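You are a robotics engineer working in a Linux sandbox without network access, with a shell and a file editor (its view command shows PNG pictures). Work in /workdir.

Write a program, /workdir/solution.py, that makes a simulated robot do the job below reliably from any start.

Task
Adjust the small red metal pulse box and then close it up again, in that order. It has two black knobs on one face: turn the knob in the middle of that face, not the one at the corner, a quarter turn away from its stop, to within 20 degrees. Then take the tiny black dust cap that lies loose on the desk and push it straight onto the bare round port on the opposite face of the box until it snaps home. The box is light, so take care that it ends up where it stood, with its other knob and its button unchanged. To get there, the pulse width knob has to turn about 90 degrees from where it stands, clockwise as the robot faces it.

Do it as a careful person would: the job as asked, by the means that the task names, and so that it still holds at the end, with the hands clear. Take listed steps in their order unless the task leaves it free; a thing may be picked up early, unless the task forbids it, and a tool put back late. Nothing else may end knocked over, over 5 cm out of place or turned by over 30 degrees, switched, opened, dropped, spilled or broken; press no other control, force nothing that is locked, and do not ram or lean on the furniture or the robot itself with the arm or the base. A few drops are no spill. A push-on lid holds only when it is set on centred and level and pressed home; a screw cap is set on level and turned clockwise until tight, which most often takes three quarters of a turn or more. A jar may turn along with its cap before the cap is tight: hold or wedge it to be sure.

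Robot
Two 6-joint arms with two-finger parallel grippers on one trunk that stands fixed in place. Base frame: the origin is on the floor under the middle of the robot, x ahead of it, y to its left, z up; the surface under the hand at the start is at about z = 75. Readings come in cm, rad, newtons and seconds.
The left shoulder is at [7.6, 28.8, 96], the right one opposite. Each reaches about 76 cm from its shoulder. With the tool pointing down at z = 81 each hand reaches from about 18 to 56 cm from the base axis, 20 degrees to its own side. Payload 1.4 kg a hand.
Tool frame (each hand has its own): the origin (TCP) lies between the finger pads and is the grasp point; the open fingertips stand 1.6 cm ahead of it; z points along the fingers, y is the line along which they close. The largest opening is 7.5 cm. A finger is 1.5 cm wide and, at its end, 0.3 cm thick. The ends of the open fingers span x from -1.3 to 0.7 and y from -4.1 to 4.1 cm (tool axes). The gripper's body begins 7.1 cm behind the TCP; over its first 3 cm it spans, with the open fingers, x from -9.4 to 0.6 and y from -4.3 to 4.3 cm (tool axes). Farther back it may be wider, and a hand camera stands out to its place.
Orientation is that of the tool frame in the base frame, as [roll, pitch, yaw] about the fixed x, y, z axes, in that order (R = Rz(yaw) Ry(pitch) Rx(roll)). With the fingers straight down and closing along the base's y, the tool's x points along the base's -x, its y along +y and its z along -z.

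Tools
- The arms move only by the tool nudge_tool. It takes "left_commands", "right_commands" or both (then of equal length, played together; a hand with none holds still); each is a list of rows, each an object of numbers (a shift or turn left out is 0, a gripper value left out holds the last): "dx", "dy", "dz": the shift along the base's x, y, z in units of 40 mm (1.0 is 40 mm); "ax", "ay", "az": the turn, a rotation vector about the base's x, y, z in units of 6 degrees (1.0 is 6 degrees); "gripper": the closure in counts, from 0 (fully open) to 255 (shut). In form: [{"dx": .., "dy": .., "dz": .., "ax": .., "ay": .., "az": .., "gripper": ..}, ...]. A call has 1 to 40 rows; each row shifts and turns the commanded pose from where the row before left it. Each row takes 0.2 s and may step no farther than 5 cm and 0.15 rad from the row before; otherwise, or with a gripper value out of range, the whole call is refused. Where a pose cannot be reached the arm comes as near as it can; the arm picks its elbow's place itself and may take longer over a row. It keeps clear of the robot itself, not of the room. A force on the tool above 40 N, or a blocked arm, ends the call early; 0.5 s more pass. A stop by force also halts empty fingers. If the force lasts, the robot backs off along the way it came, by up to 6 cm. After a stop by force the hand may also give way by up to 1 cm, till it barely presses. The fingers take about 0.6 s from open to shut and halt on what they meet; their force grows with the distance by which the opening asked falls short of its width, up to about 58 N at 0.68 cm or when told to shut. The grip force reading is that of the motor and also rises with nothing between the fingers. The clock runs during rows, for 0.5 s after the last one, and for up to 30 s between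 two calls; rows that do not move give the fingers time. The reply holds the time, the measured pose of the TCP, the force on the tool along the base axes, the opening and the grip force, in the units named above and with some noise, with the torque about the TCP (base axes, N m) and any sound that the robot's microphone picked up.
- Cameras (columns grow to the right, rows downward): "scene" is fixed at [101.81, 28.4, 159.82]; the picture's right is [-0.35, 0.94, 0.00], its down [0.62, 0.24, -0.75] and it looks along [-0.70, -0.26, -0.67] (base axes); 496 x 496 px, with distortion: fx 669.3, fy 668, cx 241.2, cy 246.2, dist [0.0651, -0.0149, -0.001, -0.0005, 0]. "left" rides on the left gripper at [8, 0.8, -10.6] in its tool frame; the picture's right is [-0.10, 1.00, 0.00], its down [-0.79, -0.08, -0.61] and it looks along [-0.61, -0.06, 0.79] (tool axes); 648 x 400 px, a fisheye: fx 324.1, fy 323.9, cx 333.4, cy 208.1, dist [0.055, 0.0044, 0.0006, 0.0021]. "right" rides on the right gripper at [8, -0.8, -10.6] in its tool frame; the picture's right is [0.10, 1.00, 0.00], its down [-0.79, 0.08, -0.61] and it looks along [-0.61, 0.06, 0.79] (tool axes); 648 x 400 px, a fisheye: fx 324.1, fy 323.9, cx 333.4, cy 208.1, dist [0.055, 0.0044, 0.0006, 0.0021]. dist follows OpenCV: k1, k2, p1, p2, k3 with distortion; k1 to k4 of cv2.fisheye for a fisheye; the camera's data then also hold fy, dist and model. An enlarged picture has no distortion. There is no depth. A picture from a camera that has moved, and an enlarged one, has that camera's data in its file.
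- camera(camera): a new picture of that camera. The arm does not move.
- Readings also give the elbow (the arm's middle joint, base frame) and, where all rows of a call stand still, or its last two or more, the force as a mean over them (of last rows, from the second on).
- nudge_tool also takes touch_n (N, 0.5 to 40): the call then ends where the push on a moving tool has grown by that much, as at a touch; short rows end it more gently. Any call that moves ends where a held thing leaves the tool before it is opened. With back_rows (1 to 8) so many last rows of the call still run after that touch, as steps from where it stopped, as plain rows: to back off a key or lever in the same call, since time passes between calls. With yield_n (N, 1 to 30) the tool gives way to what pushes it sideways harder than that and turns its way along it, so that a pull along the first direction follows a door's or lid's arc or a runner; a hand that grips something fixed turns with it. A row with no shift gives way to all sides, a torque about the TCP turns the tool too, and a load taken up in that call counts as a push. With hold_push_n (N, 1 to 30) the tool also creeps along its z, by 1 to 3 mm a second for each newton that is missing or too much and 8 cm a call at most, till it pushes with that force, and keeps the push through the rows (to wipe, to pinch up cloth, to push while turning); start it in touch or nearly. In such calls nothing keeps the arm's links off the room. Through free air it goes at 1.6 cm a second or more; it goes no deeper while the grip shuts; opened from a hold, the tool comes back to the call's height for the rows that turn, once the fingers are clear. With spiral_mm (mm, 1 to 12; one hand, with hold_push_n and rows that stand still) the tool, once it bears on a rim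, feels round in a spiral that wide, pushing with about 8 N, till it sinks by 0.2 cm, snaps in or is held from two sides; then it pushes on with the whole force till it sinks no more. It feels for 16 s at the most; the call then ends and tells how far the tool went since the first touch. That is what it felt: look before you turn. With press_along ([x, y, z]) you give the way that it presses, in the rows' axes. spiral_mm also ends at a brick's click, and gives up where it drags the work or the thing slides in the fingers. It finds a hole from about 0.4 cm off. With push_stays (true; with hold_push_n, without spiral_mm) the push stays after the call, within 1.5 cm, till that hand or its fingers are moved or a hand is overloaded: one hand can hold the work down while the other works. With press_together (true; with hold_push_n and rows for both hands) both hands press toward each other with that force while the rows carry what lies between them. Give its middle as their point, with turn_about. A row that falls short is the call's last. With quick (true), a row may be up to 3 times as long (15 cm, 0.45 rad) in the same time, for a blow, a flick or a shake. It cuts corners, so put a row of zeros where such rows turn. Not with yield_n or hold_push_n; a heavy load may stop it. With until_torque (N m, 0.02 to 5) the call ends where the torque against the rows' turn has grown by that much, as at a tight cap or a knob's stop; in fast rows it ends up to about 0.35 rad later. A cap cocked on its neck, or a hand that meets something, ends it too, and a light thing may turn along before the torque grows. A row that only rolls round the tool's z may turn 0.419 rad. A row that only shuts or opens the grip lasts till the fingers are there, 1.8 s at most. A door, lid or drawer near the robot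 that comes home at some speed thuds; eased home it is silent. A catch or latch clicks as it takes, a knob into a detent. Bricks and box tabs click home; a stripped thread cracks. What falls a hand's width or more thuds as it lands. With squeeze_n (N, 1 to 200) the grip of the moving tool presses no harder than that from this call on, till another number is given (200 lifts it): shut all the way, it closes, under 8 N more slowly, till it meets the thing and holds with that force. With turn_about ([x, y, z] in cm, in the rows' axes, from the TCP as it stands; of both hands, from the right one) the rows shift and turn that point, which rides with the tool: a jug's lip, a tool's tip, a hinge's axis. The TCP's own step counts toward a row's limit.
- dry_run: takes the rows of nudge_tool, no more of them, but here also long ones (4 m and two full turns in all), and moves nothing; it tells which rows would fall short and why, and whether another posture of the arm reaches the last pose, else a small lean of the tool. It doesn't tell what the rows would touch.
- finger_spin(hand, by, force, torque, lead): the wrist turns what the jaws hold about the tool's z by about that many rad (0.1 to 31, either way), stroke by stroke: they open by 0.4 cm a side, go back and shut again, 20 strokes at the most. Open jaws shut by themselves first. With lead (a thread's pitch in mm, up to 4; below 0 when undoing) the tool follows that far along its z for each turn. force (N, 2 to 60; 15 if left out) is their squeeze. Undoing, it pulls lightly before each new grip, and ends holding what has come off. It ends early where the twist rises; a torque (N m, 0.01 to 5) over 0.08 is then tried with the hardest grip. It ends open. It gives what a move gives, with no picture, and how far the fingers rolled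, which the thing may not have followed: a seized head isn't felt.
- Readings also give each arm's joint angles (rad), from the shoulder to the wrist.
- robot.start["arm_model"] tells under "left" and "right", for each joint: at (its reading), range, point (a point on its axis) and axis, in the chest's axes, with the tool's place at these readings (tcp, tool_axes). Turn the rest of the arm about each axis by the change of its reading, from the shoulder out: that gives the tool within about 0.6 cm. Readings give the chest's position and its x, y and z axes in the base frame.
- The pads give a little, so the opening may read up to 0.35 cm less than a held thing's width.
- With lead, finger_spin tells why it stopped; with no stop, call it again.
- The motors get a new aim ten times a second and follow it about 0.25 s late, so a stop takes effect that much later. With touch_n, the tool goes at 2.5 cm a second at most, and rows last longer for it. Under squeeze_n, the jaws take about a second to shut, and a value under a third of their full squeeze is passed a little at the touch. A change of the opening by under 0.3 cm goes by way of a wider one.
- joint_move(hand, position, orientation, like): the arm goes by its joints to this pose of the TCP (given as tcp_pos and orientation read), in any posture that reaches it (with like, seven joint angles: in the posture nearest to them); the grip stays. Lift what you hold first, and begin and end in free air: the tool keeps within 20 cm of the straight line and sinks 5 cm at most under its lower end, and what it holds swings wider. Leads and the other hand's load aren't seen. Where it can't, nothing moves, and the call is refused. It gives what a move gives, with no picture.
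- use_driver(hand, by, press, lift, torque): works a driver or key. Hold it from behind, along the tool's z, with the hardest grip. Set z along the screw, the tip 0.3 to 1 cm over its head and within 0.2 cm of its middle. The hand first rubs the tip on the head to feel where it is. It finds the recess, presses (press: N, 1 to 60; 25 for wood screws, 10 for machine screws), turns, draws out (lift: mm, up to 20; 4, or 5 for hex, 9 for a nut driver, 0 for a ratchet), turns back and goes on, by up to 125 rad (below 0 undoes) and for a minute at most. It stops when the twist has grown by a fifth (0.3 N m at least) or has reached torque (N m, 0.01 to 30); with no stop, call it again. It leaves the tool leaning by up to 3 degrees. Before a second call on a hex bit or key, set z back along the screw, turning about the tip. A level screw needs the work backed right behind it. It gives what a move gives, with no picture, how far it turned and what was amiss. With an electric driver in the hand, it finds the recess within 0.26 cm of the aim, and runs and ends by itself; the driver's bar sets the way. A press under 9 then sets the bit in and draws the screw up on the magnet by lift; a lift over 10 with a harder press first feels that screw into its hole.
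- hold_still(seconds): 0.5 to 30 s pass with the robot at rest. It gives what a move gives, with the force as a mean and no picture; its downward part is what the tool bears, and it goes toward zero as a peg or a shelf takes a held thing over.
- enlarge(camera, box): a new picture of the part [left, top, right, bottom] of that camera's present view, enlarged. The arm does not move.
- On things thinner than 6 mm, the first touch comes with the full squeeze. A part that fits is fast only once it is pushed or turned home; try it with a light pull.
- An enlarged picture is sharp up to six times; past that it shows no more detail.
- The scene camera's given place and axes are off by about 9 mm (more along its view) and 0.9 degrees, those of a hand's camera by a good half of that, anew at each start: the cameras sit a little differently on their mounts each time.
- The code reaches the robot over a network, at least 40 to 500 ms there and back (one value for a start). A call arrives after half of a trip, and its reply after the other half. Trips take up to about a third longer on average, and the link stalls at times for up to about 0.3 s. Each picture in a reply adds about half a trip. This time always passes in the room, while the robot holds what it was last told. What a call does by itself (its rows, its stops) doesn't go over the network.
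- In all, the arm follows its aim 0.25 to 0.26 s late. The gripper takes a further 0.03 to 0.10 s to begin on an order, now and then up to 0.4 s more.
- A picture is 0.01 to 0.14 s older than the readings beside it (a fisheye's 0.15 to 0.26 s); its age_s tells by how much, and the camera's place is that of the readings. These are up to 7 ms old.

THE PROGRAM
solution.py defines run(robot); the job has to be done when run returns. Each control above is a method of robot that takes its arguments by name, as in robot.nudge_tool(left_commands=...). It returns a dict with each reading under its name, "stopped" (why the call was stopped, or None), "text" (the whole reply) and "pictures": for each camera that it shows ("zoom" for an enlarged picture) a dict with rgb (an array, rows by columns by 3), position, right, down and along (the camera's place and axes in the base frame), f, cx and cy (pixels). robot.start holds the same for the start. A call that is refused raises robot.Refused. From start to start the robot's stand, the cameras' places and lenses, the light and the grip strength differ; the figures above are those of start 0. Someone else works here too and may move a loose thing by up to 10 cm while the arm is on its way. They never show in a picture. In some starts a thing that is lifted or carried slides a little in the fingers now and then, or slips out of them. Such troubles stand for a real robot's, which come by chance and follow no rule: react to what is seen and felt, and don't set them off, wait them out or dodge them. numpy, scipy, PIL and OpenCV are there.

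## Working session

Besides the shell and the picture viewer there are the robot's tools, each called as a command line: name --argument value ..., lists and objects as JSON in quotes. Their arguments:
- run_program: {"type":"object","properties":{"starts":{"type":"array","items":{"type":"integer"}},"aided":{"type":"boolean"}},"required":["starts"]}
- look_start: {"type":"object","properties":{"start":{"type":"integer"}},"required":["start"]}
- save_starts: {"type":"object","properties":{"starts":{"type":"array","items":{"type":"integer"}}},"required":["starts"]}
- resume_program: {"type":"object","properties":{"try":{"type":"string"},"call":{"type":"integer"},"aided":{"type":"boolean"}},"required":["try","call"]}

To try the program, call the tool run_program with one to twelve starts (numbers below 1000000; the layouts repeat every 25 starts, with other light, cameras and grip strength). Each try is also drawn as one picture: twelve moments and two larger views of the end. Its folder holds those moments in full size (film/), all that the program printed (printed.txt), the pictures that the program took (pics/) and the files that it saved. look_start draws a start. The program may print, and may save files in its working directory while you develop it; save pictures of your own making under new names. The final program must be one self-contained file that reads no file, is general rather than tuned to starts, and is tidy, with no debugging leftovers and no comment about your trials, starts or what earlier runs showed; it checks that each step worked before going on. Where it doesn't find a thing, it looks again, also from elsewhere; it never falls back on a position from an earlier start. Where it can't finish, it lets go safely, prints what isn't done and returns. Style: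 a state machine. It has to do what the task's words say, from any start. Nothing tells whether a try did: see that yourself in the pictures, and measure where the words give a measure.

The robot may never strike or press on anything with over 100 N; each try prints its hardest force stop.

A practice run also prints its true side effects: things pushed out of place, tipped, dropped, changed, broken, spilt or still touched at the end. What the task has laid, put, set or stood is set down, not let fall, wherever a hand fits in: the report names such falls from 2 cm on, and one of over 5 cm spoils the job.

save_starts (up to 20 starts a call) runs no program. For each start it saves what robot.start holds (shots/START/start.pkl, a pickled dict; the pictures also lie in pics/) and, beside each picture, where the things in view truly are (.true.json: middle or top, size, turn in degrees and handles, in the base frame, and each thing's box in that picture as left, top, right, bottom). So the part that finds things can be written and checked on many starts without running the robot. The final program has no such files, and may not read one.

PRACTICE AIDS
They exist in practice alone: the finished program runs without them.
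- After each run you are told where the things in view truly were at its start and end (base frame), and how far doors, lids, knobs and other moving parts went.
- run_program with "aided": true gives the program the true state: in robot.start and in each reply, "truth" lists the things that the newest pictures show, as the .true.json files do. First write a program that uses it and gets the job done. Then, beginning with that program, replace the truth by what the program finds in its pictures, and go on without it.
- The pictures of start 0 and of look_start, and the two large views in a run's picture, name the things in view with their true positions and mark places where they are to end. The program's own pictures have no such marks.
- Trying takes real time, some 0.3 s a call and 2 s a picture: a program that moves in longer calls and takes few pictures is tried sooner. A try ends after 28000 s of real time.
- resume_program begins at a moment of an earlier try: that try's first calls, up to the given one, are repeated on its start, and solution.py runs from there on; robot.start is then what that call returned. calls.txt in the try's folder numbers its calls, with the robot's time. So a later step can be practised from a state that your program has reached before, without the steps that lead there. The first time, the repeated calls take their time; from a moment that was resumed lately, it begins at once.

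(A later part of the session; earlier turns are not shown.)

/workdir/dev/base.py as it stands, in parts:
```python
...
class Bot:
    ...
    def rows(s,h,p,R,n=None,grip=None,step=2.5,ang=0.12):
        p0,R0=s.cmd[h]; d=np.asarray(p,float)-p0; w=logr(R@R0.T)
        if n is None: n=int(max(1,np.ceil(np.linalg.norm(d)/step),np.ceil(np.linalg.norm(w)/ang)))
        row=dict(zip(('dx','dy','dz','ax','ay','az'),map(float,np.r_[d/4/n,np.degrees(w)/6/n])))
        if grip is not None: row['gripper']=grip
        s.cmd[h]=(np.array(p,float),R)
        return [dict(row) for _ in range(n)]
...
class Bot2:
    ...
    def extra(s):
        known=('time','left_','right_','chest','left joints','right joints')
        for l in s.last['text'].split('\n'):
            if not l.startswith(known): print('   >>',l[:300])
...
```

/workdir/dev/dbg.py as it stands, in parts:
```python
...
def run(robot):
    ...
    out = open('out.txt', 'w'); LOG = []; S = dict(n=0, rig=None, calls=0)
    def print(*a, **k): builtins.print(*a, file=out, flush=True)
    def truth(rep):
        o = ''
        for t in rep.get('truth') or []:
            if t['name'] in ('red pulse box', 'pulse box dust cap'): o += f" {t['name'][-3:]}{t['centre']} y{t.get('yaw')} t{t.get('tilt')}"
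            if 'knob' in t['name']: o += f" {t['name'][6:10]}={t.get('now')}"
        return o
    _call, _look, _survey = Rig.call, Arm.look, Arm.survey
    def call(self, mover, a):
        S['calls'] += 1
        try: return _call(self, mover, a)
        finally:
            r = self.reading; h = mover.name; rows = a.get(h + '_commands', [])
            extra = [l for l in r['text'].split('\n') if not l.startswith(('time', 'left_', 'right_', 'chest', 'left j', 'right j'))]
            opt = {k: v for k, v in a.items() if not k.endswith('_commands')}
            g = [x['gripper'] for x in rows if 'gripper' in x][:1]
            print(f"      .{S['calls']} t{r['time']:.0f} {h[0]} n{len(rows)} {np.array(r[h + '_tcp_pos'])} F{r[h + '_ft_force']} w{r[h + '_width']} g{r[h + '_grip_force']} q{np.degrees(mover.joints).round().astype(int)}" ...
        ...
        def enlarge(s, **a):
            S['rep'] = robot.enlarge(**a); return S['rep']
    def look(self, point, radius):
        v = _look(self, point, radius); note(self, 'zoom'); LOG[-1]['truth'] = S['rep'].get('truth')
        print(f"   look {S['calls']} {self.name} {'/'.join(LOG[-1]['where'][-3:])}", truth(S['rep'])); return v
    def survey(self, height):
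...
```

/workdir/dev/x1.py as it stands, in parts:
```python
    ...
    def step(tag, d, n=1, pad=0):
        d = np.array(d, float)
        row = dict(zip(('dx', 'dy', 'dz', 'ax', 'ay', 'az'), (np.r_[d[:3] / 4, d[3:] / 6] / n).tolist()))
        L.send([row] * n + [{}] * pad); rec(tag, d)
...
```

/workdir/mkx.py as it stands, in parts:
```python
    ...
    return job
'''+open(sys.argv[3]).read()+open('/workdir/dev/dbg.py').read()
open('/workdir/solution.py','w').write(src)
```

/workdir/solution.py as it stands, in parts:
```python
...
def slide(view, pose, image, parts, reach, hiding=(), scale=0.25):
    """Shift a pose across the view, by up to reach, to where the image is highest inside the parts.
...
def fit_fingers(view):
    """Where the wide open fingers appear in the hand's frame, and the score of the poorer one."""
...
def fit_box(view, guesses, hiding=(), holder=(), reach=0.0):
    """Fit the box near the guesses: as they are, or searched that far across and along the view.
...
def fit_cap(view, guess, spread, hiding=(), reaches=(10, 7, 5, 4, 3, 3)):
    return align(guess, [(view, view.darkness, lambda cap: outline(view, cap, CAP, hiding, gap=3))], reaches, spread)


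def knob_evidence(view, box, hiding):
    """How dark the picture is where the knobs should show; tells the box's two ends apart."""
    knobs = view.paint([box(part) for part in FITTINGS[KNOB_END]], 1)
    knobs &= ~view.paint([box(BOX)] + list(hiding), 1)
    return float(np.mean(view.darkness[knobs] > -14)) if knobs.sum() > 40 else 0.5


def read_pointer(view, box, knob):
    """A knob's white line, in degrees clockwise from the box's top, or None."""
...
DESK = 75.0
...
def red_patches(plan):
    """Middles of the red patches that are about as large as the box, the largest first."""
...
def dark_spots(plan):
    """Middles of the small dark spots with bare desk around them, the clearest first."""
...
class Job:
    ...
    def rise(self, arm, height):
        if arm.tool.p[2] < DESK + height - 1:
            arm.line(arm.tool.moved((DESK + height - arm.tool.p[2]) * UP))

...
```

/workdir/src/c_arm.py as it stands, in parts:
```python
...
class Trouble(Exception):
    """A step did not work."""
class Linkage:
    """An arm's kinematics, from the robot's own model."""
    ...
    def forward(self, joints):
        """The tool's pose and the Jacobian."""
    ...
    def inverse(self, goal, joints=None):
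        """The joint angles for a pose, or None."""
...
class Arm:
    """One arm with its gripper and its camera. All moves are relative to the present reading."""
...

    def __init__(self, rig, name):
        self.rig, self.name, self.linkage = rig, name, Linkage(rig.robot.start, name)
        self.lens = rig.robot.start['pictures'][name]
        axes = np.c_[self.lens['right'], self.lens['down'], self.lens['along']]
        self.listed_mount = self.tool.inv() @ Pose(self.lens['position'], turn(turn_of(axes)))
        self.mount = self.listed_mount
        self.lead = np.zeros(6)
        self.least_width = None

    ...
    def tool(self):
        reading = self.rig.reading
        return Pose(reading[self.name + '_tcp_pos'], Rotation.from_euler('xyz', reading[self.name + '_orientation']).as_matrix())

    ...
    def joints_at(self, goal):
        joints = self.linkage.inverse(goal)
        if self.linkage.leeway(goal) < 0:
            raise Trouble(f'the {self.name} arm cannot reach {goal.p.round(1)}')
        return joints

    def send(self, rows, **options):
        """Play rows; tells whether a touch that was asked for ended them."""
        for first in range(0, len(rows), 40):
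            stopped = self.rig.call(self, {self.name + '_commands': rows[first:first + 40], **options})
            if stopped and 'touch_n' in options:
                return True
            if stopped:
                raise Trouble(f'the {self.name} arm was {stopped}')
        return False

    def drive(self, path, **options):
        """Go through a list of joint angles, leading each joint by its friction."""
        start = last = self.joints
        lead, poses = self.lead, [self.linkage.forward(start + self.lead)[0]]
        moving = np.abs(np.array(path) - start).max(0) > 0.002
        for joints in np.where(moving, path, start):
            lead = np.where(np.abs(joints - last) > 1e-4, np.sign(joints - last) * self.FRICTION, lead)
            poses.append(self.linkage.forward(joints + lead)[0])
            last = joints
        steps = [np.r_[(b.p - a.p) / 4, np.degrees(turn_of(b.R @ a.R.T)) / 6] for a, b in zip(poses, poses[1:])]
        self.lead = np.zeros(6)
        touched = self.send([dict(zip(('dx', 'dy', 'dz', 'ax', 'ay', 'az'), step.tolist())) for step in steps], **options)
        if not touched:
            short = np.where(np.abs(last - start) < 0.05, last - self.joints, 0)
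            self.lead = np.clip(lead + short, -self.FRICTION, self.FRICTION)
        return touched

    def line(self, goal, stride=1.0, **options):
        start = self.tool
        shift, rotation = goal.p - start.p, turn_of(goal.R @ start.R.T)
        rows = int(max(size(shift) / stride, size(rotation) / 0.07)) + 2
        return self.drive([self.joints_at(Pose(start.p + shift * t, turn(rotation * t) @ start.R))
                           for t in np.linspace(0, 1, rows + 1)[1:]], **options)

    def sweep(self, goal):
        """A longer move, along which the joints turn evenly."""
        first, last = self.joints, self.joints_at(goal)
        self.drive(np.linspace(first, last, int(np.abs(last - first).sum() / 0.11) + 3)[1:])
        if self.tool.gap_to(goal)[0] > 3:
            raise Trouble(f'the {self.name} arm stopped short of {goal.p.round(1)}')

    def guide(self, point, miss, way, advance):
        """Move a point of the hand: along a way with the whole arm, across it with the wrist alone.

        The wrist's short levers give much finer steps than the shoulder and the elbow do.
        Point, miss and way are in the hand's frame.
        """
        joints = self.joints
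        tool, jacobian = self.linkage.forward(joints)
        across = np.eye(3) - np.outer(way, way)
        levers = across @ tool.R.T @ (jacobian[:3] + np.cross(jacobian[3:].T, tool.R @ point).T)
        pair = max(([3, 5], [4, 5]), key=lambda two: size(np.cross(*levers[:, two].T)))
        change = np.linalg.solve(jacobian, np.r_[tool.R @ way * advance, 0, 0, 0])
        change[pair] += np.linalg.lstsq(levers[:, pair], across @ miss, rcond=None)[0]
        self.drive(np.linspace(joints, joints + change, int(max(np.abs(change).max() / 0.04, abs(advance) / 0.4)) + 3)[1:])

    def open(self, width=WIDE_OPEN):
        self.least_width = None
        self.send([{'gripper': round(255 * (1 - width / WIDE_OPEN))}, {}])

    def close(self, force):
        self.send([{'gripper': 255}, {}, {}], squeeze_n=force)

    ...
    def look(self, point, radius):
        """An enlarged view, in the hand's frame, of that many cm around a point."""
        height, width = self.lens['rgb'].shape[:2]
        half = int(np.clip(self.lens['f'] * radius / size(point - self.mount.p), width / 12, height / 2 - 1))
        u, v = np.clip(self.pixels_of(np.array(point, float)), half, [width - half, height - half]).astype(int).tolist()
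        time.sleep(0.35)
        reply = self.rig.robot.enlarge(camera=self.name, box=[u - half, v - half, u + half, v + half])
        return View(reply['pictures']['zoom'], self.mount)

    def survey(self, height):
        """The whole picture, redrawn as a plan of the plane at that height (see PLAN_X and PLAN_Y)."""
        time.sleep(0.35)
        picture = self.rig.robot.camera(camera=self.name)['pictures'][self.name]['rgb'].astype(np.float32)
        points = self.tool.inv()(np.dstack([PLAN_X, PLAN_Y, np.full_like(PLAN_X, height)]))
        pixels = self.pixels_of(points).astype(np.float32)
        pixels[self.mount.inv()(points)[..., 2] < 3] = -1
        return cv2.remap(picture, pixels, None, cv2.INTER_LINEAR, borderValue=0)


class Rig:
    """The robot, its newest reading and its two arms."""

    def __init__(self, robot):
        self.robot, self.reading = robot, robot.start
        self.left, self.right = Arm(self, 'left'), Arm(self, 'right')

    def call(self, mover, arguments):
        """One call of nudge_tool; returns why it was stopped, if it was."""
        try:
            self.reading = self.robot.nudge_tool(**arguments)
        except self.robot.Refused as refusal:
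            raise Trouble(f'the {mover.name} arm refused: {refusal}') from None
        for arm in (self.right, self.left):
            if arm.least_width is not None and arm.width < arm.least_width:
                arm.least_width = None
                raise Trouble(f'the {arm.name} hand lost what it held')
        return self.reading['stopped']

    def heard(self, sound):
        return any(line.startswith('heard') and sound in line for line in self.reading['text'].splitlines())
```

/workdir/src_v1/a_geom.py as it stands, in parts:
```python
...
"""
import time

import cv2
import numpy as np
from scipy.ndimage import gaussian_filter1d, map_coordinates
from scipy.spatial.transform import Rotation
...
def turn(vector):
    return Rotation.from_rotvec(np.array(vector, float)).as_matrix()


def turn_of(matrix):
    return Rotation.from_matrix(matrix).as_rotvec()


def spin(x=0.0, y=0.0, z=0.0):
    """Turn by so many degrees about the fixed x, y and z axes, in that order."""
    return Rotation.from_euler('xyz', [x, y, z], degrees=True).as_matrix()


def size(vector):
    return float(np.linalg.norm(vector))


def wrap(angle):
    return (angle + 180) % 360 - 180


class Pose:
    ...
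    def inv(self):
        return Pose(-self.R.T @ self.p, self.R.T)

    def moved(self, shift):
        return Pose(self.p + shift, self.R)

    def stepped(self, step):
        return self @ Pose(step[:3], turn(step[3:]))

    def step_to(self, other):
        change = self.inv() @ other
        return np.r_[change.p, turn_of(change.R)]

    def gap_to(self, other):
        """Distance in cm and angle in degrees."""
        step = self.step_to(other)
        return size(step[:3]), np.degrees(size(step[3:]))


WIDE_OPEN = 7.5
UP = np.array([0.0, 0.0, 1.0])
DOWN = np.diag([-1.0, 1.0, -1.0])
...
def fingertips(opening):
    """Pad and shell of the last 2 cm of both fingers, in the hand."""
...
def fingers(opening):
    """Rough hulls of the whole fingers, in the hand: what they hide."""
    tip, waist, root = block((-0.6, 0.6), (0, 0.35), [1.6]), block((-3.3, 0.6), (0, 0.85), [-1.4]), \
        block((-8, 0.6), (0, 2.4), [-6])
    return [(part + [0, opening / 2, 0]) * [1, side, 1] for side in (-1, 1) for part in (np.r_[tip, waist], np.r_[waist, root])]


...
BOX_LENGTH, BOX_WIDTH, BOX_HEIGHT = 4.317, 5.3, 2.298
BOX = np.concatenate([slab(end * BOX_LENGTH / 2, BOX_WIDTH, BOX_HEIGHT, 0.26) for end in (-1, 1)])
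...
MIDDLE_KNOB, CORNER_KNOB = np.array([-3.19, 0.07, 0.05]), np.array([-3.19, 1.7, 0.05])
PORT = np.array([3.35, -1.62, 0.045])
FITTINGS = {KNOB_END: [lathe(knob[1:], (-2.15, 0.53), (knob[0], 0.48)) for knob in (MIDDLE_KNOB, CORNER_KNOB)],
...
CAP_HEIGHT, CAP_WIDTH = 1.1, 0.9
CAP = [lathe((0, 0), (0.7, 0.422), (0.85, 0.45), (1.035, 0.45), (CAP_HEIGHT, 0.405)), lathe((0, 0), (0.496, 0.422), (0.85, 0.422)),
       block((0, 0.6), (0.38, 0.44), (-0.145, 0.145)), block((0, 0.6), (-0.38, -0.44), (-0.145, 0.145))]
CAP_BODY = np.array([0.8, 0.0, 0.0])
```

```bash
cd /workdir && cp -r src src_v2 && python - <<'E'
s=open('src/a_geom.py').read()
s=s.replace("PORT = np.array([3.35, -1.62, 0.045])","PORT = np.array([3.35, -1.59, 0.055])")
s=s.replace("import time\n\n","import time\nfrom collections import Counter\nfrom contextlib import suppress\n\n")
open('src/a_geom.py','w').write(s)

s=open('src/c_arm.py').read()
s=s.replace('''    def __init__(self, rig, name):
        self.rig, self.name, self.linkage = rig, name, Linkage(rig.robot.start, name)
''','''    def __init__(self, rig, name, side):
        self.rig, self.name, self.side, self.linkage = rig, name, side, Linkage(rig.robot.start, name)
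''')
s=s.replace('''        joints = self.linkage.inverse(goal)
        if self.linkage.leeway(goal) < 0:
            raise Trouble(f'the {self.name} arm cannot reach {goal.p.round(1)}')
        return joints
''','''        if self.linkage.leeway(goal) < -12:
            raise Trouble(f'the {self.name} arm cannot reach {goal.p.round(1)}')
        return self.linkage.inverse(goal)
''')
s=s.replace('''            stopped = self.rig.call(self, {self.name + '_commands': rows[first:first + 40], **options})
''','''            stopped = self.rig.move(**{self.name + '_commands': rows[first:first + 40]}, **options)
''')
a=s.index("    def drive("); b=s.index("    def line(")
s=s[:a]+'''    def rows_through(self, commands):
        """The rows that take the command from where it stands through a list of joint angles."""
        poses = [self.linkage.forward(joints)[0] for joints in [self.joints + self.lead] + commands]
        self.lead = np.zeros(6)
        steps = [np.r_[(b.p - a.p) / 4, np.degrees(turn_of(b.R @ a.R.T)) / 6] for a, b in zip(poses, poses[1:])]
        return [dict(zip(('dx', 'dy', 'dz', 'ax', 'ay', 'az'), step.tolist())) for step in steps]

    def drive(self, path, **options):
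        """Go through a list of joint angles. Each joint that moves is led by its friction; the others are left slack."""
        start = last = self.joints
        moving = np.abs(np.array(path) - start).max(0) > 0.002
        lead, commands = self.lead * moving, []
        for joints in np.where(moving, path, start):
            lead = np.where(np.abs(joints - last) > 1e-4, np.sign(joints - last) * self.FRICTION, lead)
            commands.append(joints + lead)
            last = joints
        if not self.send(self.rows_through(commands), **options):
            short = np.where(np.abs(last - start) < 0.05, last - self.joints, 0)
            self.lead = np.clip(lead + short, -self.FRICTION, self.FRICTION)

'''+s[b:]
s=s.replace("        return self.drive([self.joints_at(Pose(start.p + shift * t, turn(rotation * t) @ start.R))\n                           for t in",
            "        self.drive([self.joints_at(Pose(start.p + shift * t, turn(rotation * t) @ start.R))\n                    for t in")
s=s.replace('''        self.send([{'gripper': round(255 * (1 - width / WIDE_OPEN))}, {}])''','''        self.send(self.rows_through([self.joints]) + [{'gripper': round(255 * (1 - width / WIDE_OPEN))}, {}])''')
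s=s.replace('''        self.send([{'gripper': 255}, {}, {}], squeeze_n=force)''','''        self.send(self.rows_through([self.joints]) + [{'gripper': 255}, {}, {}], squeeze_n=force)''')
s=s.replace('''    def guide(self''','''    def rise(self, height):
        if self.tool.p[2] < DESK + height - 1:
            self.line(self.tool.moved((DESK + height - self.tool.p[2]) * UP))

    def make_room(self, point):
        """Move aside if the other hand is to work at a point nearby."""
        if size(self.tool.p[:2] - point[:2]) < 20:
            self.rise(8)
            self.sweep(Pose([33, point[1] + 25 * self.side, DESK + 13], DOWN))

    def guide(self''')
s=s.replace("self.rig.robot.enlarge(camera=self.name, box","self.rig.ask('enlarge', camera=self.name, box").replace("self.rig.robot.camera(camera=self.name)","self.rig.ask('camera', camera=self.name)")
a=s.index("class Rig:")
s=s[:a]+'''class Rig:
    """The robot, its newest reading, what it has heard and its two arms."""

    def __init__(self, robot):
        self.robot, self.reading, self.sounds = robot, robot.start, ''
        self.left, self.right = Arm(self, 'left', 1), Arm(self, 'right', -1)

    def ask(self, control, **arguments):
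        try:
            reply = getattr(self.robot, control)(**arguments)
        except self.robot.Refused as refusal:
            raise Trouble(f'{control} was refused: {refusal}') from None
        self.sounds += ''.join(line for line in reply['text'].splitlines() if line.startswith('heard'))
        return reply

    def move(self, **arguments):
        """One call of nudge_tool; returns why it was stopped, if it was."""
        self.reading = self.ask('nudge_tool', **arguments)
        for arm in (self.right, self.left):
            if arm.least_width is not None and arm.width < arm.least_width:
                arm.least_width = None
                raise Trouble(f'the {arm.name} hand lost what it held')
        return self.reading['stopped']
'''
open('src/c_arm.py','w').write(s)
E
cat > src/d_job.py <<'E'


# ---------------------------------------------------------------- the job

BOX_GRASP = Pose([-0.3, 0, 0.8], DOWN)                                   # the right tool in the box's frame
FACING_KNOBS = np.array([[0, 0, 1], [1, 0, 0], [0, 1, 0]], float)        # the left tool's axes in the box's frame
STANDING = np.array([[0, 1, 0], [0, 0, 1], [1, 0, 0]], float)            # a cap on its legs, in the base frame
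FINGERTIP = np.array([0.0, 0.0, 1.6])
AHEAD = np.array([0.0, 0.0, 1.0])
STAGE_HEIGHT, STAGE_TILT = 3.9, 35                                       # how the box is held up for the left hand
QUARTER_TURN, STROKE = 90, 47
SEATED = 0.77                                                            # how far the cap goes over the port
GOOD_FIT = 0.64
MOST_VISITS, MOST_SETBACKS = 8, 14


def at_knob(roll, back=0.0):
    """The left tool on the middle knob, or drawn back from it, in the box's frame."""
    return Pose(MIDDLE_KNOB, FACING_KNOBS @ spin(z=roll)) @ Pose([-0.12, 0, -1.05 - back])


def at_port(held_cap, gap):
    """The left tool with the cap that far before the port and the fingers clear of the button, in the box's frame."""
    along = held_cap.R[:, 0]
    across = np.cross([0, 1, 0], along) / size(np.cross([0, 1, 0], along))
    return Pose(PORT + [gap, 0, 0], spin(8)) @ Pose(held_cap.p, np.c_[along, across, np.cross(along, across)]).inv()


class Job:
    """The state machine. Each state is a method that checks its own work and returns the next state."""

    def __init__(self, robot):
        self.rig = Rig(robot)
        self.left, self.right = self.rig.left, self.rig.right
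        self.box = None          # where the box stands on the desk, by the right arm's readings
        self.home = None         # where it belongs
        self.held_box = None     # the box in the right hand
        self.skew = Pose()       # takes the right arm's readings to the left arm's
        self.cap = None          # where the cap is on the desk, by the left arm's readings
        self.held_cap = None     # the cap in the left hand
        self.pointer = self.knob_goal = None
        self.left_at_box = self.knob_turned = self.cap_on = False
        self.box_home = True

    def run(self):
        state, visits, setbacks = self.choose, Counter(), 0
        while state:
            try:
                visits[state] += 1
                if visits[state] > MOST_VISITS:
                    raise Trouble(f'{state.__name__} makes no headway')
                state = state()
            except Trouble as trouble:
                print(f'Setback: {trouble}.')
                visits.clear()
                setbacks += 1
                state = self.regroup if setbacks <= MOST_SETBACKS else self.give_up

    def choose(self):
        if self.box is None:
            return self.find_box
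        if self.held_cap is not None:
            return self.take_box if self.knob_turned else self.put_cap_back
        if not self.knob_turned or not self.box_home:
            return self.take_box
        return self.inspect if self.cap_on else self.find_cap

    def regroup(self):
        """After a setback: the left hand clear, the box on the desk, and a fresh look for it."""
        self.leave_box()
        if self.left.least_width is None:
            self.held_cap = None
            self.left.open(max(self.left.width, 2.4))
            self.left.rise(8)
        if self.right.least_width is not None:
            return self.put_box
        self.right.open()
        self.right.rise(10)
        self.box = self.held_box = None
        return self.choose

    def give_up(self):
        """Set down what is held, lift the hands clear and tell what is left."""
        with suppress(Trouble):
            self.leave_box()
        for arm, set_down in ((self.right, self.put_box), (self.left, self.put_cap_back)):
            with suppress(Trouble):
                if arm.least_width is not None:
                    set_down()
            with suppress(Trouble):
                arm.open()
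                arm.rise(10)
        steps = {'turning the knob': self.knob_turned, 'pushing the cap on': self.cap_on, 'putting the box back': self.box_home}
        print('Not done: ' + (', '.join(step for step, done in steps.items() if not done) or 'the last check') + '.')

    def inspect(self):
        """The last look: the box in its place, with the cap on its port."""
        right = self.right
        right.sweep(self.box @ Pose([2, 0, 6], DOWN))
        view = self.see_standing_box()
        seat = right.tool.inv() @ self.box @ Pose(PORT - [SEATED, 0, 0])
        hiding = fingers(right.width) + [right.tool.inv()(self.box(BOX))]
        score = max(fit_cap(view, seat @ Pose(R=spin(roll)), (0.08, 0.08, 0.08, 20, 2, 2), hiding)[1] for roll in (0, 45, 90, 135))
        print('inspect', score)  #DEV
        right.rise(12)
        self.cap_on = score > 0.3
        if not self.cap_on:
            raise Trouble('the cap is not on the port')
        print('The knob is turned, the cap is on and the box is in its place.')

    # ---- looking

    def calibrate(self, arm):
        """Correct the camera's listed place by where it sees its own fingertips."""
        if arm.mount is not arm.listed_mount:
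            return
        arm.open()
        start = arm.tool
        for shift in ((0, 0, 0), (-3, 0, 1), (0, 2, 2), (0, -2, 2), (-5, 3, 4), (3, 0, 4)):
            if any(shift):
                arm.line(start.moved(shift))
            offset, score = fit_fingers(arm.look([0, 0, 1], 6))
            if score > 0.7:
                arm.mount = offset.inv() @ arm.listed_mount
                return
        raise Trouble(f'the {arm.name} camera does not show its fingertips clearly')

    def see_box(self, arm, guess, radius, holder=()):
        """The box in that hand's frame, found near a guess, and the view that shows it."""
        view, hiding = arm.look(guess.p, radius), fingers(arm.width)
        box, score = fit_box(view, [guess], hiding, holder)
        if score < 0.75:
            ray = (guess.p - arm.mount.p) / size(guess.p - arm.mount.p)
            guesses = [Pose(guess.p, turn(ray * angle) @ guess.R) for angle in (0, -0.17, 0.17)]
            box, score = max((box, score), fit_box(view, guesses, hiding, holder, radius / 2), key=score_of)
        if score < GOOD_FIT:
            raise Trouble(f'the {arm.name} camera does not show the box clearly')
        return box, view

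    def see_standing_box(self, radius=4.8):
        box, view = self.see_box(self.right, self.right.tool.inv() @ self.box, radius)
        self.box = self.right.tool @ box
        return view

    def see_held_box(self):
        self.held_box = self.see_box(self.right, self.held_box, 4.8)[0]

    def presented_box(self):
        """The box in the left hand's frame, by the readings."""
        return self.left.tool.inv() @ self.skew @ self.right.tool @ self.held_box

    def see_presented_box(self, radius=4.2):
        holder = [self.held_box.inv()(part) for part in fingers(BOX_WIDTH)]
        box, view = self.see_box(self.left, self.presented_box(), radius, holder)
        self.skew = self.left.tool @ box @ (self.right.tool @ self.held_box).inv()
        return view

    def check_knobs(self, view):
        """From the right hand around the box: the knobs face it, and a turned knob has stayed so."""
        box = self.right.tool.inv() @ self.box
        if knob_evidence(view, box, fingers(self.right.width)) < 0.5:
            raise Trouble('the knobs are not at the expected end of the box')
        pointer = read_pointer(view, box, MIDDLE_KNOB)
        if self.knob_turned and pointer is not None and abs(wrap(self.knob_goal - pointer)) > 15:
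            self.knob_turned = False
            raise Trouble('the knob has moved')

    # ---- the left hand at the box

    def come_to_box(self, goal):
        """Bring the left tool to a pose in the box's frame that leaves room for the readings' errors."""
        self.left.rise(8)
        self.left_at_box = True
        self.left.sweep(self.left.tool @ self.presented_box() @ goal)
        self.see_presented_box(6.5)

    def line_up(self, goal, within):
        """Bring the left tool to a pose in the box's frame, still clear of the box, looking after each move."""
        for _ in range(6):
            self.left.line(self.left.tool @ self.presented_box() @ goal)
            view = self.see_presented_box()
            distance, angle = (self.presented_box() @ goal).gap_to(Pose())
            if distance < within and angle < 3:
                return view
        raise Trouble('the left hand does not settle in front of the box')

    def leave_box(self):
        if self.left_at_box:
            self.left_at_box = False
            if self.left.least_width is None and self.left.width < 1.5:
                self.left.open(1.9)
            self.left.line(self.left.tool @ Pose(-5 * AHEAD), 0.7)
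            self.left.make_room(self.home.p)

    # ---- the box

    def find_box(self):
        right = self.right
        for viewpoint in (None, [34, -12, DESK + 20], [42, -4, DESK + 20], [42, -20, DESK + 20], [26, -4, DESK + 20]):
            if viewpoint:
                self.left.make_room(viewpoint)
                right.sweep(Pose(viewpoint, DOWN))
            for xy in red_patches(right.survey(DESK + 2))[:3]:
                to_hand = right.tool.inv()
                guesses = [to_hand @ Pose([*xy, DESK + BOX_HEIGHT / 2], spin(z=yaw)) for yaw in range(0, 180, 15)]
                view, hiding = right.look(guesses[0].p, 7), fingers(right.width)
                box, score = fit_box(view, guesses, hiding, reach=3)
                box = max(box, box @ Pose(R=spin(z=180)), key=lambda way: knob_evidence(view, way, hiding))
                box, score = fit_box(view, [box], hiding)
                if score > 0.6:
                    self.box = right.tool @ box
                    return self.choose
        raise Trouble('the box was not found')

    def take_box(self):
        right = self.right
        self.left.make_room(self.box.p)
        right.sweep(self.box @ Pose(7 * UP, DOWN))
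        self.calibrate(right)
        self.see_standing_box(6)
        right.line(self.box @ BOX_GRASP.moved(2.8 * UP))
        self.see_standing_box()
        if self.home is None or self.box_home and self.box.gap_to(self.home)[0] > 2:     # it has not been touched yet
            self.home = self.box
        self.box_home = False
        for _ in range(4):
            right.line(self.box @ BOX_GRASP, 0.6, touch_n=12)
            view = self.see_standing_box()
            if (np.abs((self.box.inv() @ right.tool).p - BOX_GRASP.p) < [0.45, 0.45, 0.25]).all():
                break
        else:
            raise Trouble('the right hand does not get round the box')
        self.check_knobs(view)
        self.held_box = right.tool.inv() @ self.box
        right.close(200)
        if abs(right.width - BOX_WIDTH) > 0.4:
            raise Trouble('the box is not in the fingers')
        right.least_width = BOX_WIDTH - 0.8
        right.line(right.tool.moved(2.4 * UP), 0.6)
        if not self.knob_turned:
            return self.present_knobs
        return self.put_box if self.held_cap is None else self.present_port

    def present(self, attitudes, works):
        """Hold the box over its place, turned so that both arms have the most joint travel to spare."""
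        def leeway(box):
            return min([self.right.linkage.leeway(box @ self.held_box.inv())] +
                       [self.left.linkage.leeway(box @ tool) for tool in works])

        self.check_grip()
        stage = max((Pose(self.home.p + STAGE_HEIGHT * UP, attitude) for attitude in attitudes), key=leeway)
        print('stage', Rotation.from_matrix(stage.R).as_euler('xyz', degrees=True), round(leeway(stage)), round(self.right.linkage.leeway(stage @ self.held_box.inv())))  #DEV
        self.right.sweep(stage @ self.held_box.inv())
        self.check_grip()

    def check_grip(self):
        self.see_held_box()
        if self.held_box.inv().p[2] > 1.7:
            raise Trouble('the box slid down in the fingers')

    def put_box(self):
        right = self.right
        self.leave_box()
        right.sweep(self.home.moved(2.6 * UP) @ self.held_box.inv())
        with suppress(Trouble):
            self.see_held_box()
        right.line(self.home.moved(0.8 * UP) @ self.held_box.inv())
        for _ in range(3):
            right.line(self.home.moved(-1.2 * UP) @ self.held_box.inv(), 0.3, touch_n=5)
            self.box = right.tool @ self.held_box
            if self.box.p[2] < self.home.p[2] + 0.4:
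                break
        right.open()
        self.held_box = None
        view = self.see_standing_box()
        distance, angle = self.box.gap_to(self.home)
        print('put', round(distance, 2), round(angle, 1))  #DEV
        self.box_home = distance < 1 and angle < 6
        self.check_knobs(view)
        right.rise(8)
        return self.choose

    # ---- the knob

    def present_knobs(self):
        self.calibrate(self.left)
        self.present([spin(roll, STAGE_TILT, yaw) for yaw in (-70, -60, -50) for roll in (-10, -5, 0)],
                     [at_knob(-STROKE / 2), at_knob(STROKE / 2), at_knob(0, 6)])
        self.left.open(1.9)
        self.come_to_box(at_knob(0, 6))
        return self.read_knob

    def read_knob(self):
        view = self.line_up(at_knob(-STROKE / 2, 1.6), 0.45)
        self.pointer = read_pointer(view, self.presented_box(), MIDDLE_KNOB)
        print('pointer', self.pointer)  #DEV
        if self.pointer is None:
            raise Trouble("the knob's line cannot be read")
        if self.knob_goal is None:
            self.knob_goal = self.pointer + QUARTER_TURN
        self.knob_turned = abs(wrap(self.knob_goal - self.pointer)) < 6
        return self.put_box if self.knob_turned else self.turn_knob

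    def turn_knob(self):
        """One stroke; a short one keeps the fingers clear of the corner knob."""
        left, stroke = self.left, np.clip(wrap(self.knob_goal - self.pointer), -STROKE, STROKE)
        roll = -STROKE / 2 - min(stroke, 0)
        if stroke < 0:
            self.line_up(at_knob(roll, 1.6), 0.45)
        for _ in range(8):
            miss = (self.presented_box() @ at_knob(roll)).p
            print('knob miss', miss)  #DEV
            if size(miss[:2]) < 0.2 and abs(miss[2]) < 0.25:
                break
            left.guide(FINGERTIP, miss, AHEAD, min(miss[2], 0.9) if size(miss[:2]) < 0.3 and abs(miss[2]) > 0.2 else 0)
            self.see_presented_box()
        else:
            raise Trouble('the fingers do not get round the knob')
        left.close(15)
        if not 0.7 < left.width < 1.2:
            raise Trouble('the knob is not in the fingers')
        start, pivot = left.tool, Pose([self.presented_box()(MIDDLE_KNOB)[0], 0, 0])
        left.drive([left.joints_at(start @ pivot @ Pose(R=spin(z=angle)) @ pivot.inv()) for angle in np.linspace(0, stroke, 16)[1:]])
        left.open(1.9)
        left.line(left.tool @ Pose(-1.8 * AHEAD), 0.5)
        return self.read_knob

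    # ---- the cap

    def see_cap(self, guesses, radius):
        """The cap on the desk, found near one of the guesses, or None."""
        left = self.left
        guesses = [left.tool.inv() @ guess for guess in guesses]
        view, hiding = left.look(guesses[0](CAP_BODY), radius), fingers(left.width)
        dark, fits = np.clip(view.darkness, -22, -10), []
        for guess in guesses:
            for share in (-0.08, 0, 0.08):
                seed, _ = slide(view, guess.moved(share * (view.camera.p - guess.p)), dark, CAP, radius / 2, hiding)
                fits.append(fit_cap(view, seed, (1, 1, 1, 20, 3, 3), hiding))
        cap, score = max(fits, key=score_of)
        return left.tool @ cap if score > GOOD_FIT else None

    def track_cap(self, radius):
        self.cap = self.see_cap([self.cap], radius)
        if self.cap is None:
            raise Trouble('the cap is no longer where it was')

    def see_held_cap(self, guesses):
        """Tells whether the cap shows clearly in the fingers, at a guess or else slid along its axis from one."""
        view = self.left.look(guesses[0].p, 2.4)
        guesses = [guess.moved([0, -guess(CAP_BODY)[1], 0]) for guess in guesses]
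        for slips in ([0], np.arange(-0.3, 0.31, 0.06)):
            cap, score = max((fit_cap(view, guess @ Pose([slip, 0, 0]), (0.1, 0.1, 0.1, 20, 5, 5), fingertips(CAP_WIDTH))
                              for guess in guesses for slip in slips), key=score_of)
            if score > GOOD_FIT:
                self.held_cap = cap
                return True
        return False

    def find_cap(self):
        left = self.left
        left.rise(8)
        left.open()
        for viewpoint in ([34, 10, DESK + 16], [42, 18, DESK + 16], [42, 0, DESK + 16], [26, 18, DESK + 16], [26, 0, DESK + 16]):
            self.right.make_room(viewpoint)
            left.sweep(Pose(viewpoint, DOWN))
            for xy in dark_spots(left.survey(DESK + 0.6))[:4]:
                self.cap = self.see_cap([Pose([*xy, DESK], spin(z=yaw) @ STANDING) for yaw in range(0, 180, 30)], 3)
                if self.cap:
                    return self.take_cap
        raise Trouble('the cap was not found')

    def take_cap(self):
        left = self.left

        def grasp(attitude, above):
            return Pose(self.cap([0.66 + above, 0, 0]), turn(np.cross(UP, self.cap.R[:, 0])) @ attitude) @ Pose(-FINGERTIP)

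        def merit(attitude):
            """Well within reach first, then with the cap's legs away from the fingers."""
            return min(left.linkage.leeway(grasp(attitude, 0)), left.linkage.leeway(grasp(attitude, 4)), 12) - \
                6 * abs(attitude[:, 1] @ self.cap.R[:, 1]) - 8 * size(attitude[:2, 2])

        attitude = max((spin(y=-lean, z=yaw) @ DOWN for lean in (20, 30) for yaw in range(-75, 76, 15)), key=merit)
        print('attitude', Rotation.from_matrix(attitude @ DOWN).as_euler('xyz', degrees=True), merit(attitude))  #DEV
        self.right.make_room(self.cap.p)
        left.open(2.4)
        left.sweep(grasp(attitude, 4))
        self.track_cap(4)
        left.line(grasp(attitude, 1.3))
        for _ in range(12):
            self.track_cap(2.4)
            cap = left.tool.inv() @ self.cap
            miss, way = cap([0.66, 0, 0]) - FINGERTIP, -cap.R[:, 0]
            ahead = miss @ way
            aside = miss - ahead * way
            print('cap miss', round(ahead, 2), aside)  #DEV
            if abs(ahead) < 0.13 and abs(aside[1]) < 0.12 and size(aside) < 0.25:
                break
            if size(aside) > 0.5:
                left.line(grasp(attitude, max(ahead, 0.8)))
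            else:
                left.guide(FINGERTIP, aside, way, 0.8 * ahead if abs(ahead) > 0.1 else 0)
        else:
            raise Trouble('the fingers do not get round the cap')
        left.close(30)
        if not 0.55 < left.width < 1.05:
            raise Trouble('the cap is not in the fingers')
        self.held_cap, left.least_width = cap, 0.4
        settling = cap.step_to(left.tool.inv() @ self.cap)
        print('settling', settling[:3])  #DEV
        left.line(left.tool.moved(1.5 * UP), 0.5)
        clear = self.see_held_cap([cap.stepped(share * settling) for share in np.linspace(0, 1, 5)])
        return self.choose if clear else self.put_cap_back

    def put_cap_back(self):
        left = self.left
        self.right.make_room(self.cap.p)
        left.sweep(self.cap.moved(3 * UP) @ self.held_cap.inv())
        left.line(self.cap.moved(-0.3 * UP) @ self.held_cap.inv(), 0.3, touch_n=4)
        left.open(2.4)
        self.held_cap = None
        left.rise(8)
        return self.choose

    def present_port(self):
        self.present([spin(roll, -STAGE_TILT, yaw) for yaw in range(90, 141, 10) for roll in (-10, 0, 10)],
                     [at_port(self.held_cap, -1), at_port(self.held_cap, 6)])
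        self.come_to_box(at_port(self.held_cap, 6))
        self.line_up(at_port(self.held_cap, 2.5), 0.8)
        return self.push_cap

    def push_cap(self):
        """Ease the cap onto the port in small steps, centring it after each; back off where it misses or jams."""
        left = self.left
        self.see_held_cap([self.held_cap])
        self.line_up(at_port(self.held_cap, 1.1), 0.4)
        self.rig.sounds, holder = '', self.right.tool
        for _ in range(30):
            box = self.presented_box()
            cap = box.inv() @ self.held_cap
            gap, *aside = cap.p - PORT
            toward_leg, between_legs = np.abs(aside @ cap.R[1:, 1:])
            print('port', round(gap, 2), np.array(aside), np.degrees(cap.R[1:, 0]), round(self.right.tool.gap_to(holder)[0], 2))  #DEV
            missed = gap < 0 and (toward_leg > 0.27 or between_legs > 0.6) or gap < -0.55 and size(aside) > 0.3
            if missed or self.right.tool.gap_to(holder)[0] > 0.55:
                break
            if gap > -0.1:
                centred = size(aside) < 0.08 + 0.3 * max(gap - 0.1, 0)
            else:
                centred = toward_leg < 0.15 and between_legs < 0.08
            left.guide(self.held_cap.p, -box.R[:, 1:] @ np.where(np.abs(aside) > 0.03, aside, 0), -box.R[:, 0],
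                       max(0.15, gap / 2.5) if centred else 0)
            self.see_presented_box()
            if 'snap' in self.rig.sounds:
                return self.let_go_of_cap
        left.line(left.tool @ Pose(box.R[:, 0] * (1.2 - gap)), 0.4)
        return self.push_cap

    def let_go_of_cap(self):
        left = self.left
        print('seated', self.presented_box().inv()(self.held_cap.p) - PORT)  #DEV
        left.open(1.9)
        self.held_cap = None
        left.line(left.tool @ Pose(self.presented_box().R[:, 0] * 1.5), 0.5)
        if 'pop' in self.rig.sounds:
            raise Trouble('the cap came off again')
        self.cap_on = True
        return self.put_box


def run(robot):
    Job(robot).run()
E
cat > build.sh <<'E'
#!/bin/sh
# build.sh [dbg [extra.py]]
cd /workdir
if [ "$1" = dbg ]; then cat src/[a-d]_*.py $2 dev/dbg.py > solution.py; else cat src/[a-d]_*.py | grep -v '#DEV$' > solution.py; fi
python -m py_compile solution.py && wc -l solution.py
E
python - <<'E'
s=open('/workdir/dev/dbg.py').read()
s=s.replace("_call, _look, _survey = Rig.call, Arm.look, Arm.survey","_call, _look, _survey = Rig.move, Arm.look, Arm.survey")
s=s.replace("    def call(self, mover, a):\n","    def call(self, **a):\n        mover = self.left if 'left_commands' in a else self.right\n")
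s=s.replace("_call(self, mover, a)","_call(self, **a)").replace("Rig.call","Rig.move")
s=s.replace("""print(f"   look {S['calls']} {self.name} {'/'.join(LOG[-1]['where'][-3:])}", truth(S['rep'])); return v""","""print(f"   look {S['calls']} {self.name} {'/'.join(LOG[-1]['where'][-3:])}", truth(S['rep']), *[l for l in S['rep']['text'].split('\\n') if 'heard' in l]); return v""")
open('/workdir/dev/dbg.py','w').write(s)
E
./build.sh dbg; python -m pyflakes solution.py 2>/dev/null | head
```

```text
1126 solution.py
```

run_program --starts '[7,11,15,16]' --aided true

```text
start 7: the program ran to its end; ended at 558 s after 385 calls; force stops 0; side effects: none; picture: runs/020_start7/film.png
truly, at the start (base frame, cm): pulse width knob middle [35.8, -13.0, 76.2], turned to 0.0 degrees (shut 0.0, open 270.0); pulse box fibre port middle [41.3, -14.8, 76.2], turned 90.0 degrees; gate transformer board middle [37.9, -5.7, 76.4], turned -5.0 degrees; green plug middle [44.0, 0.9, 75.3], turned -143.0 degrees; transformer wire middle [42.6, -3.5, 75.3]; transformer wire middle [42.8, -3.6, 75.3]; driver dust cap middle [46.0, -3.8, 75.8], turned -89.0 degrees; pulse rate knob middle [35.9, -11.4, 76.2], turned to 0.0 degrees (shut 0.0, open 270.0); driver board middle [49.5, -4.0, 76.0], turned 1.0 degrees; pulse box dust cap middle [52.0, 5.0, 75.5], turned 180.0 degrees; red pulse box middle [38.5, -13.1, 76.1], turned 0.0 degrees; 4A gate lead plug middle [54.8, -4.7, 75.3], turned 160.0 degrees; 3A gate lead plug middle [55.3, -6.0, 75.3], turned 137.0 degrees; 2A gate lead plug middle [57.3, -6.3, 75.3], turned -38.0 degrees; 1A gate lead plug middle [57.1, -8.0, 75.3], turned 155.0 degrees; audio jack plug middle [57.9, -8.5, 76.0], turned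 -5.0 degrees
truly, at the end (base frame, cm): pulse width knob middle [35.8, -12.8, 76.2], turned to 90.6 degrees (shut 0.0, open 270.0); pulse box fibre port middle [41.3, -14.5, 76.2], turned 90.0 degrees; pulse box power button middle [40.9, -13.3, 76.2], slid to -0.0 (shut 0.0, open 0.2); pulse box dust cap middle [41.7, -14.5, 76.2], turned -90.0 degrees; red pulse box middle [38.5, -12.9, 76.1], turned 0.0 degrees; pulse rate knob middle [35.8, -11.2, 76.2], turned to 0.0 degrees (shut 0.0, open 270.0); gate transformer board middle [37.9, -5.7, 76.4], turned -5.0 degrees; transformer wire middle [42.8, -3.6, 75.3]; transformer wire middle [42.6, -3.5, 75.3]; driver dust cap middle [46.0, -3.8, 75.8], turned -89.0 degrees; driver board middle [49.5, -4.0, 76.0], turned 1.0 degrees; green plug middle [44.0, 0.9, 75.3], turned -143.0 degrees; 3A gate lead plug middle [55.3, -6.0, 75.3], turned 137.0 degrees; 4A gate lead plug middle [54.8, -4.7, 75.3], turned 160.0 degrees; 1A gate lead plug middle [57.1, -8.0, 75.3], turned 155.0 degrees; audio jack plug middle [57.9, -8.5, 76.0], turned -5.0 degrees
truly, parts that move: pulse width knob turns from 0 (shut) to 270 (open) degrees: 0 at the start, 0 to 90.6 on the way, 90.6 at the end; pulse rate knob turns from 0 (shut) to 270 (open) degrees: 0 at the start, 0 to 0 on the way, 0 at the end; pulse box power button slides from 0 (shut) to 2 (open) mm: -0 at the start, -0 to -0 on the way, -0 at the end

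start 11: the program ran to its end; ended at 309 s after 137 calls; force stops 0; side effects: none; picture: runs/020_start11/film.png
truly, at the start (base frame, cm): pulse width knob middle [35.8, -8.0, 76.2], turned to 0.0 degrees (shut 0.0, open 270.0); pulse box fibre port middle [41.3, -9.8, 76.2], turned 90.0 degrees; pulse rate knob middle [35.9, -6.4, 76.2], turned to 0.0 degrees (shut 0.0, open 270.0); gate transformer board middle [37.9, -0.7, 76.4], turned -5.0 degrees; red pulse box middle [38.5, -8.1, 76.1], turned 0.0 degrees; green plug middle [44.0, 5.9, 75.3], turned -143.0 degrees; pulse box power button middle [41.0, -8.5, 76.2], slid to -0.0 (shut 0.0, open 0.2); transformer wire middle [42.6, 1.5, 75.3]; transformer wire middle [42.8, 1.4, 75.3]; driver dust cap middle [46.0, 1.2, 75.8], turned -89.0 degrees; pulse box dust cap middle [52.0, 10.0, 75.5], turned 180.0 degrees; driver board middle [49.5, 1.0, 76.0], turned 1.0 degrees; 4A gate lead plug middle [54.8, 0.3, 75.3], turned 160.0 degrees; 3A gate lead plug middle [55.3, -1.0, 75.3], turned 137.0 degrees; 2A gate lead plug middle [57.3, -1.3, 75.3], turned -38.0 degrees; 1A gate lead plug middle [57.1, -3.0, 75.3], turned 155.0 degrees
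truly, at the end (base frame, cm): pulse width knob middle [35.9, -8.1, 76.2], turned to 91.1 degrees (shut 0.0, open 270.0); pulse box fibre port middle [41.4, -9.8, 76.2], turned 90.0 degrees; pulse box power button middle [41.1, -8.5, 76.2], slid to -0.0 (shut 0.0, open 0.2); pulse box dust cap middle [41.8, -9.8, 76.2], turned -90.0 degrees; red pulse box middle [38.6, -8.1, 76.1], turned 0.0 degrees; pulse rate knob middle [35.9, -6.4, 76.2], turned to 0.0 degrees (shut 0.0, open 270.0); gate transformer board middle [37.9, -0.7, 76.4], turned -5.0 degrees; transformer wire middle [42.8, 1.4, 75.3]; transformer wire middle [42.6, 1.5, 75.3]; driver dust cap middle [46.0, 1.2, 75.8], turned -89.0 degrees; driver board middle [49.5, 1.0, 76.0], turned 1.0 degrees; green plug middle [44.0, 5.9, 75.3], turned -143.0 degrees; 3A gate lead plug middle [55.3, -1.0, 75.3], turned 137.0 degrees; 4A gate lead plug middle [54.8, 0.3, 75.3], turned 160.0 degrees; 1A gate lead plug middle [57.1, -3.0, 75.3], turned 155.0 degrees; audio jack plug middle [57.9, -3.5, 76.0], turned -5.0 degrees
truly, parts that move: pulse width knob turns from 0 (shut) to 270 (open) degrees: 0 at the start, 0 to 91.1 on the way, 91.1 at the end; pulse rate knob turns from 0 (shut) to 270 (open) degrees: 0 at the start, 0 to 0 on the way, 0 at the end; pulse box power button slides from 0 (shut) to 2 (open) mm: -0 at the start, -0 to -0 on the way, -0 at the end

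start 15: the program ran to its end; ended at 335 s after 184 calls; force stops 0; side effects: none; picture: runs/020_start15/film.png
truly, at the start (base frame, cm): pulse width knob middle [35.8, -13.0, 76.2], turned to 0.0 degrees (shut 0.0, open 270.0); pulse box fibre port middle [41.3, -14.8, 76.2], turned 90.0 degrees; red pulse box middle [38.5, -13.1, 76.1], turned 0.0 degrees; pulse rate knob middle [35.9, -11.4, 76.2], turned to 0.0 degrees (shut 0.0, open 270.0); gate transformer board middle [37.9, -5.7, 76.4], turned -5.0 degrees; transformer wire middle [42.8, -3.6, 75.3]; transformer wire middle [42.6, -3.5, 75.3]; driver dust cap middle [46.0, -3.8, 75.8], turned -89.0 degrees; driver board middle [49.5, -4.0, 76.0], turned 1.0 degrees; green plug middle [44.0, 0.9, 75.3], turned -143.0 degrees; 3A gate lead plug middle [55.3, -6.0, 75.3], turned 137.0 degrees; audio jack plug middle [57.9, -8.5, 76.0], turned -5.0 degrees; white phono tail middle [59.4, -12.6, 75.5]; 1A gate lead plug middle [57.1, -8.0, 75.3], turned 155.0 degrees; 4A gate lead plug middle [54.8, -4.7, 75.3], turned 160.0 degrees; red phono tail middle [59.6, -12.4, 75.5]
truly, at the end (base frame, cm): pulse width knob middle [35.6, -13.0, 76.2], turned to 89.6 degrees (shut 0.0, open 270.0); pulse box fibre port middle [41.1, -14.7, 76.2], turned 90.0 degrees; pulse box power button middle [40.8, -13.4, 76.2], slid to -0.0 (shut 0.0, open 0.2); red pulse box middle [38.3, -13.1, 76.1], turned 0.0 degrees; pulse box dust cap middle [41.5, -14.7, 76.2], turned -90.0 degrees; pulse rate knob middle [35.6, -11.4, 76.2], turned to 0.0 degrees (shut 0.0, open 270.0); gate transformer board middle [37.9, -5.7, 76.4], turned -5.0 degrees; transformer wire middle [42.8, -3.6, 75.3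]; transformer wire middle [42.6, -3.5, 75.3]; driver dust cap middle [46.0, -3.8, 75.8], turned -89.0 degrees; driver board middle [49.5, -4.0, 76.0], turned 1.0 degrees; green plug middle [44.0, 0.9, 75.3], turned -143.0 degrees; 3A gate lead plug middle [55.3, -6.0, 75.3], turned 137.0 degrees; 4A gate lead plug middle [54.8, -4.7, 75.3], turned 160.0 degrees; 1A gate lead plug middle [57.1, -8.0, 75.3], turned 155.0 degrees; audio jack plug middle [57.9, -8.5, 76.0], turned -5.0 degrees
truly, parts that move: pulse width knob turns from 0 (shut) to 270 (open) degrees: 0 at the start, 0 to 89.6 on the way, 89.6 at the end; pulse rate knob turns from 0 (shut) to 270 (open) degrees: 0 at the start, 0 to 0 on the way, 0 at the end; pulse box power button slides from 0 (shut) to 2 (open) mm: -0 at the start, -0 to -0 on the way, -0 at the end

start 16: the program ran to its end; ended at 274 s after 144 calls; force stops 0; side effects: none; picture: runs/020_start16/film.png
truly, at the start (base frame, cm): pulse width knob middle [35.8, -8.0, 76.2], turned to 0.0 degrees (shut 0.0, open 270.0); pulse box fibre port middle [41.3, -9.8, 76.2], turned 90.0 degrees; gate transformer board middle [37.9, -0.7, 76.4], turned -5.0 degrees; green plug middle [44.0, 5.9, 75.3], turned -143.0 degrees; transformer wire middle [42.6, 1.5, 75.3]; transformer wire middle [42.8, 1.4, 75.3]; pulse rate knob middle [35.9, -6.4, 76.2], turned to 0.0 degrees (shut 0.0, open 270.0); red pulse box middle [38.5, -8.1, 76.1], turned 0.0 degrees; driver dust cap middle [46.0, 1.2, 75.8], turned -89.0 degrees; pulse box power button middle [41.0, -8.5, 76.2], slid to -0.0 (shut 0.0, open 0.2); pulse box dust cap middle [52.0, 10.0, 75.5], turned 180.0 degrees; driver board middle [49.5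, 1.0, 76.0], turned 1.0 degrees; 4A gate lead plug middle [54.8, 0.3, 75.3], turned 160.0 degrees; 3A gate lead plug middle [55.3, -1.0, 75.3], turned 137.0 degrees; audio jack plug middle [57.9, -3.5, 76.0], turned -5.0 degrees; white phono plug middle [59.5, -3.5, 75.9], turned -26.0 degrees
truly, at the end (base frame, cm): pulse width knob middle [35.8, -7.9, 76.2], turned to 90.4 degrees (shut 0.0, open 270.0); pulse box fibre port middle [41.3, -9.6, 76.2], turned 90.0 degrees; pulse box power button middle [41.0, -8.3, 76.2], slid to -0.0 (shut 0.0, open 0.2); red pulse box middle [38.5, -7.9, 76.1], turned 0.0 degrees; pulse box dust cap middle [41.7, -9.6, 76.2], turned -90.0 degrees; pulse rate knob middle [35.8, -6.2, 76.2], turned to 0.0 degrees (shut 0.0, open 270.0); gate transformer board middle [37.9, -0.7, 76.4], turned -5.0 degrees; transformer wire middle [42.8, 1.4, 75.3]; transformer wire middle [42.6, 1.5, 75.3]; driver dust cap middle [46.0, 1.2, 75.8], turned -89.0 degrees; driver board middle [49.5, 1.0, 76.0], turned 1.0 degrees; green plug middle [44.0, 5.9, 75.3], turned -143.0 degrees; 3A gate lead plug middle [55.3, -1.0, 75.3], turned 137.0 degrees; 4A gate lead plug middle [54.8, 0.3, 75.3], turned 160.0 degrees; 1A gate lead plug middle [57.1, -3.0, 75.3], turned 155.0 degrees; audio jack plug middle [57.9, -3.5, 76.0], turned -5.0 degrees
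truly, parts that move: pulse width knob turns from 0 (shut) to 270 (open) degrees: 0 at the start, 0 to 90.4 on the way, 90.4 at the end; pulse rate knob turns from 0 (shut) to 270 (open) degrees: 0 at the start, 0 to 0 on the way, 0 at the end; pulse box power button slides from 0 (shut) to 2 (open) mm: -0 at the start, -0 to -0 on the way, -0 at the end
```

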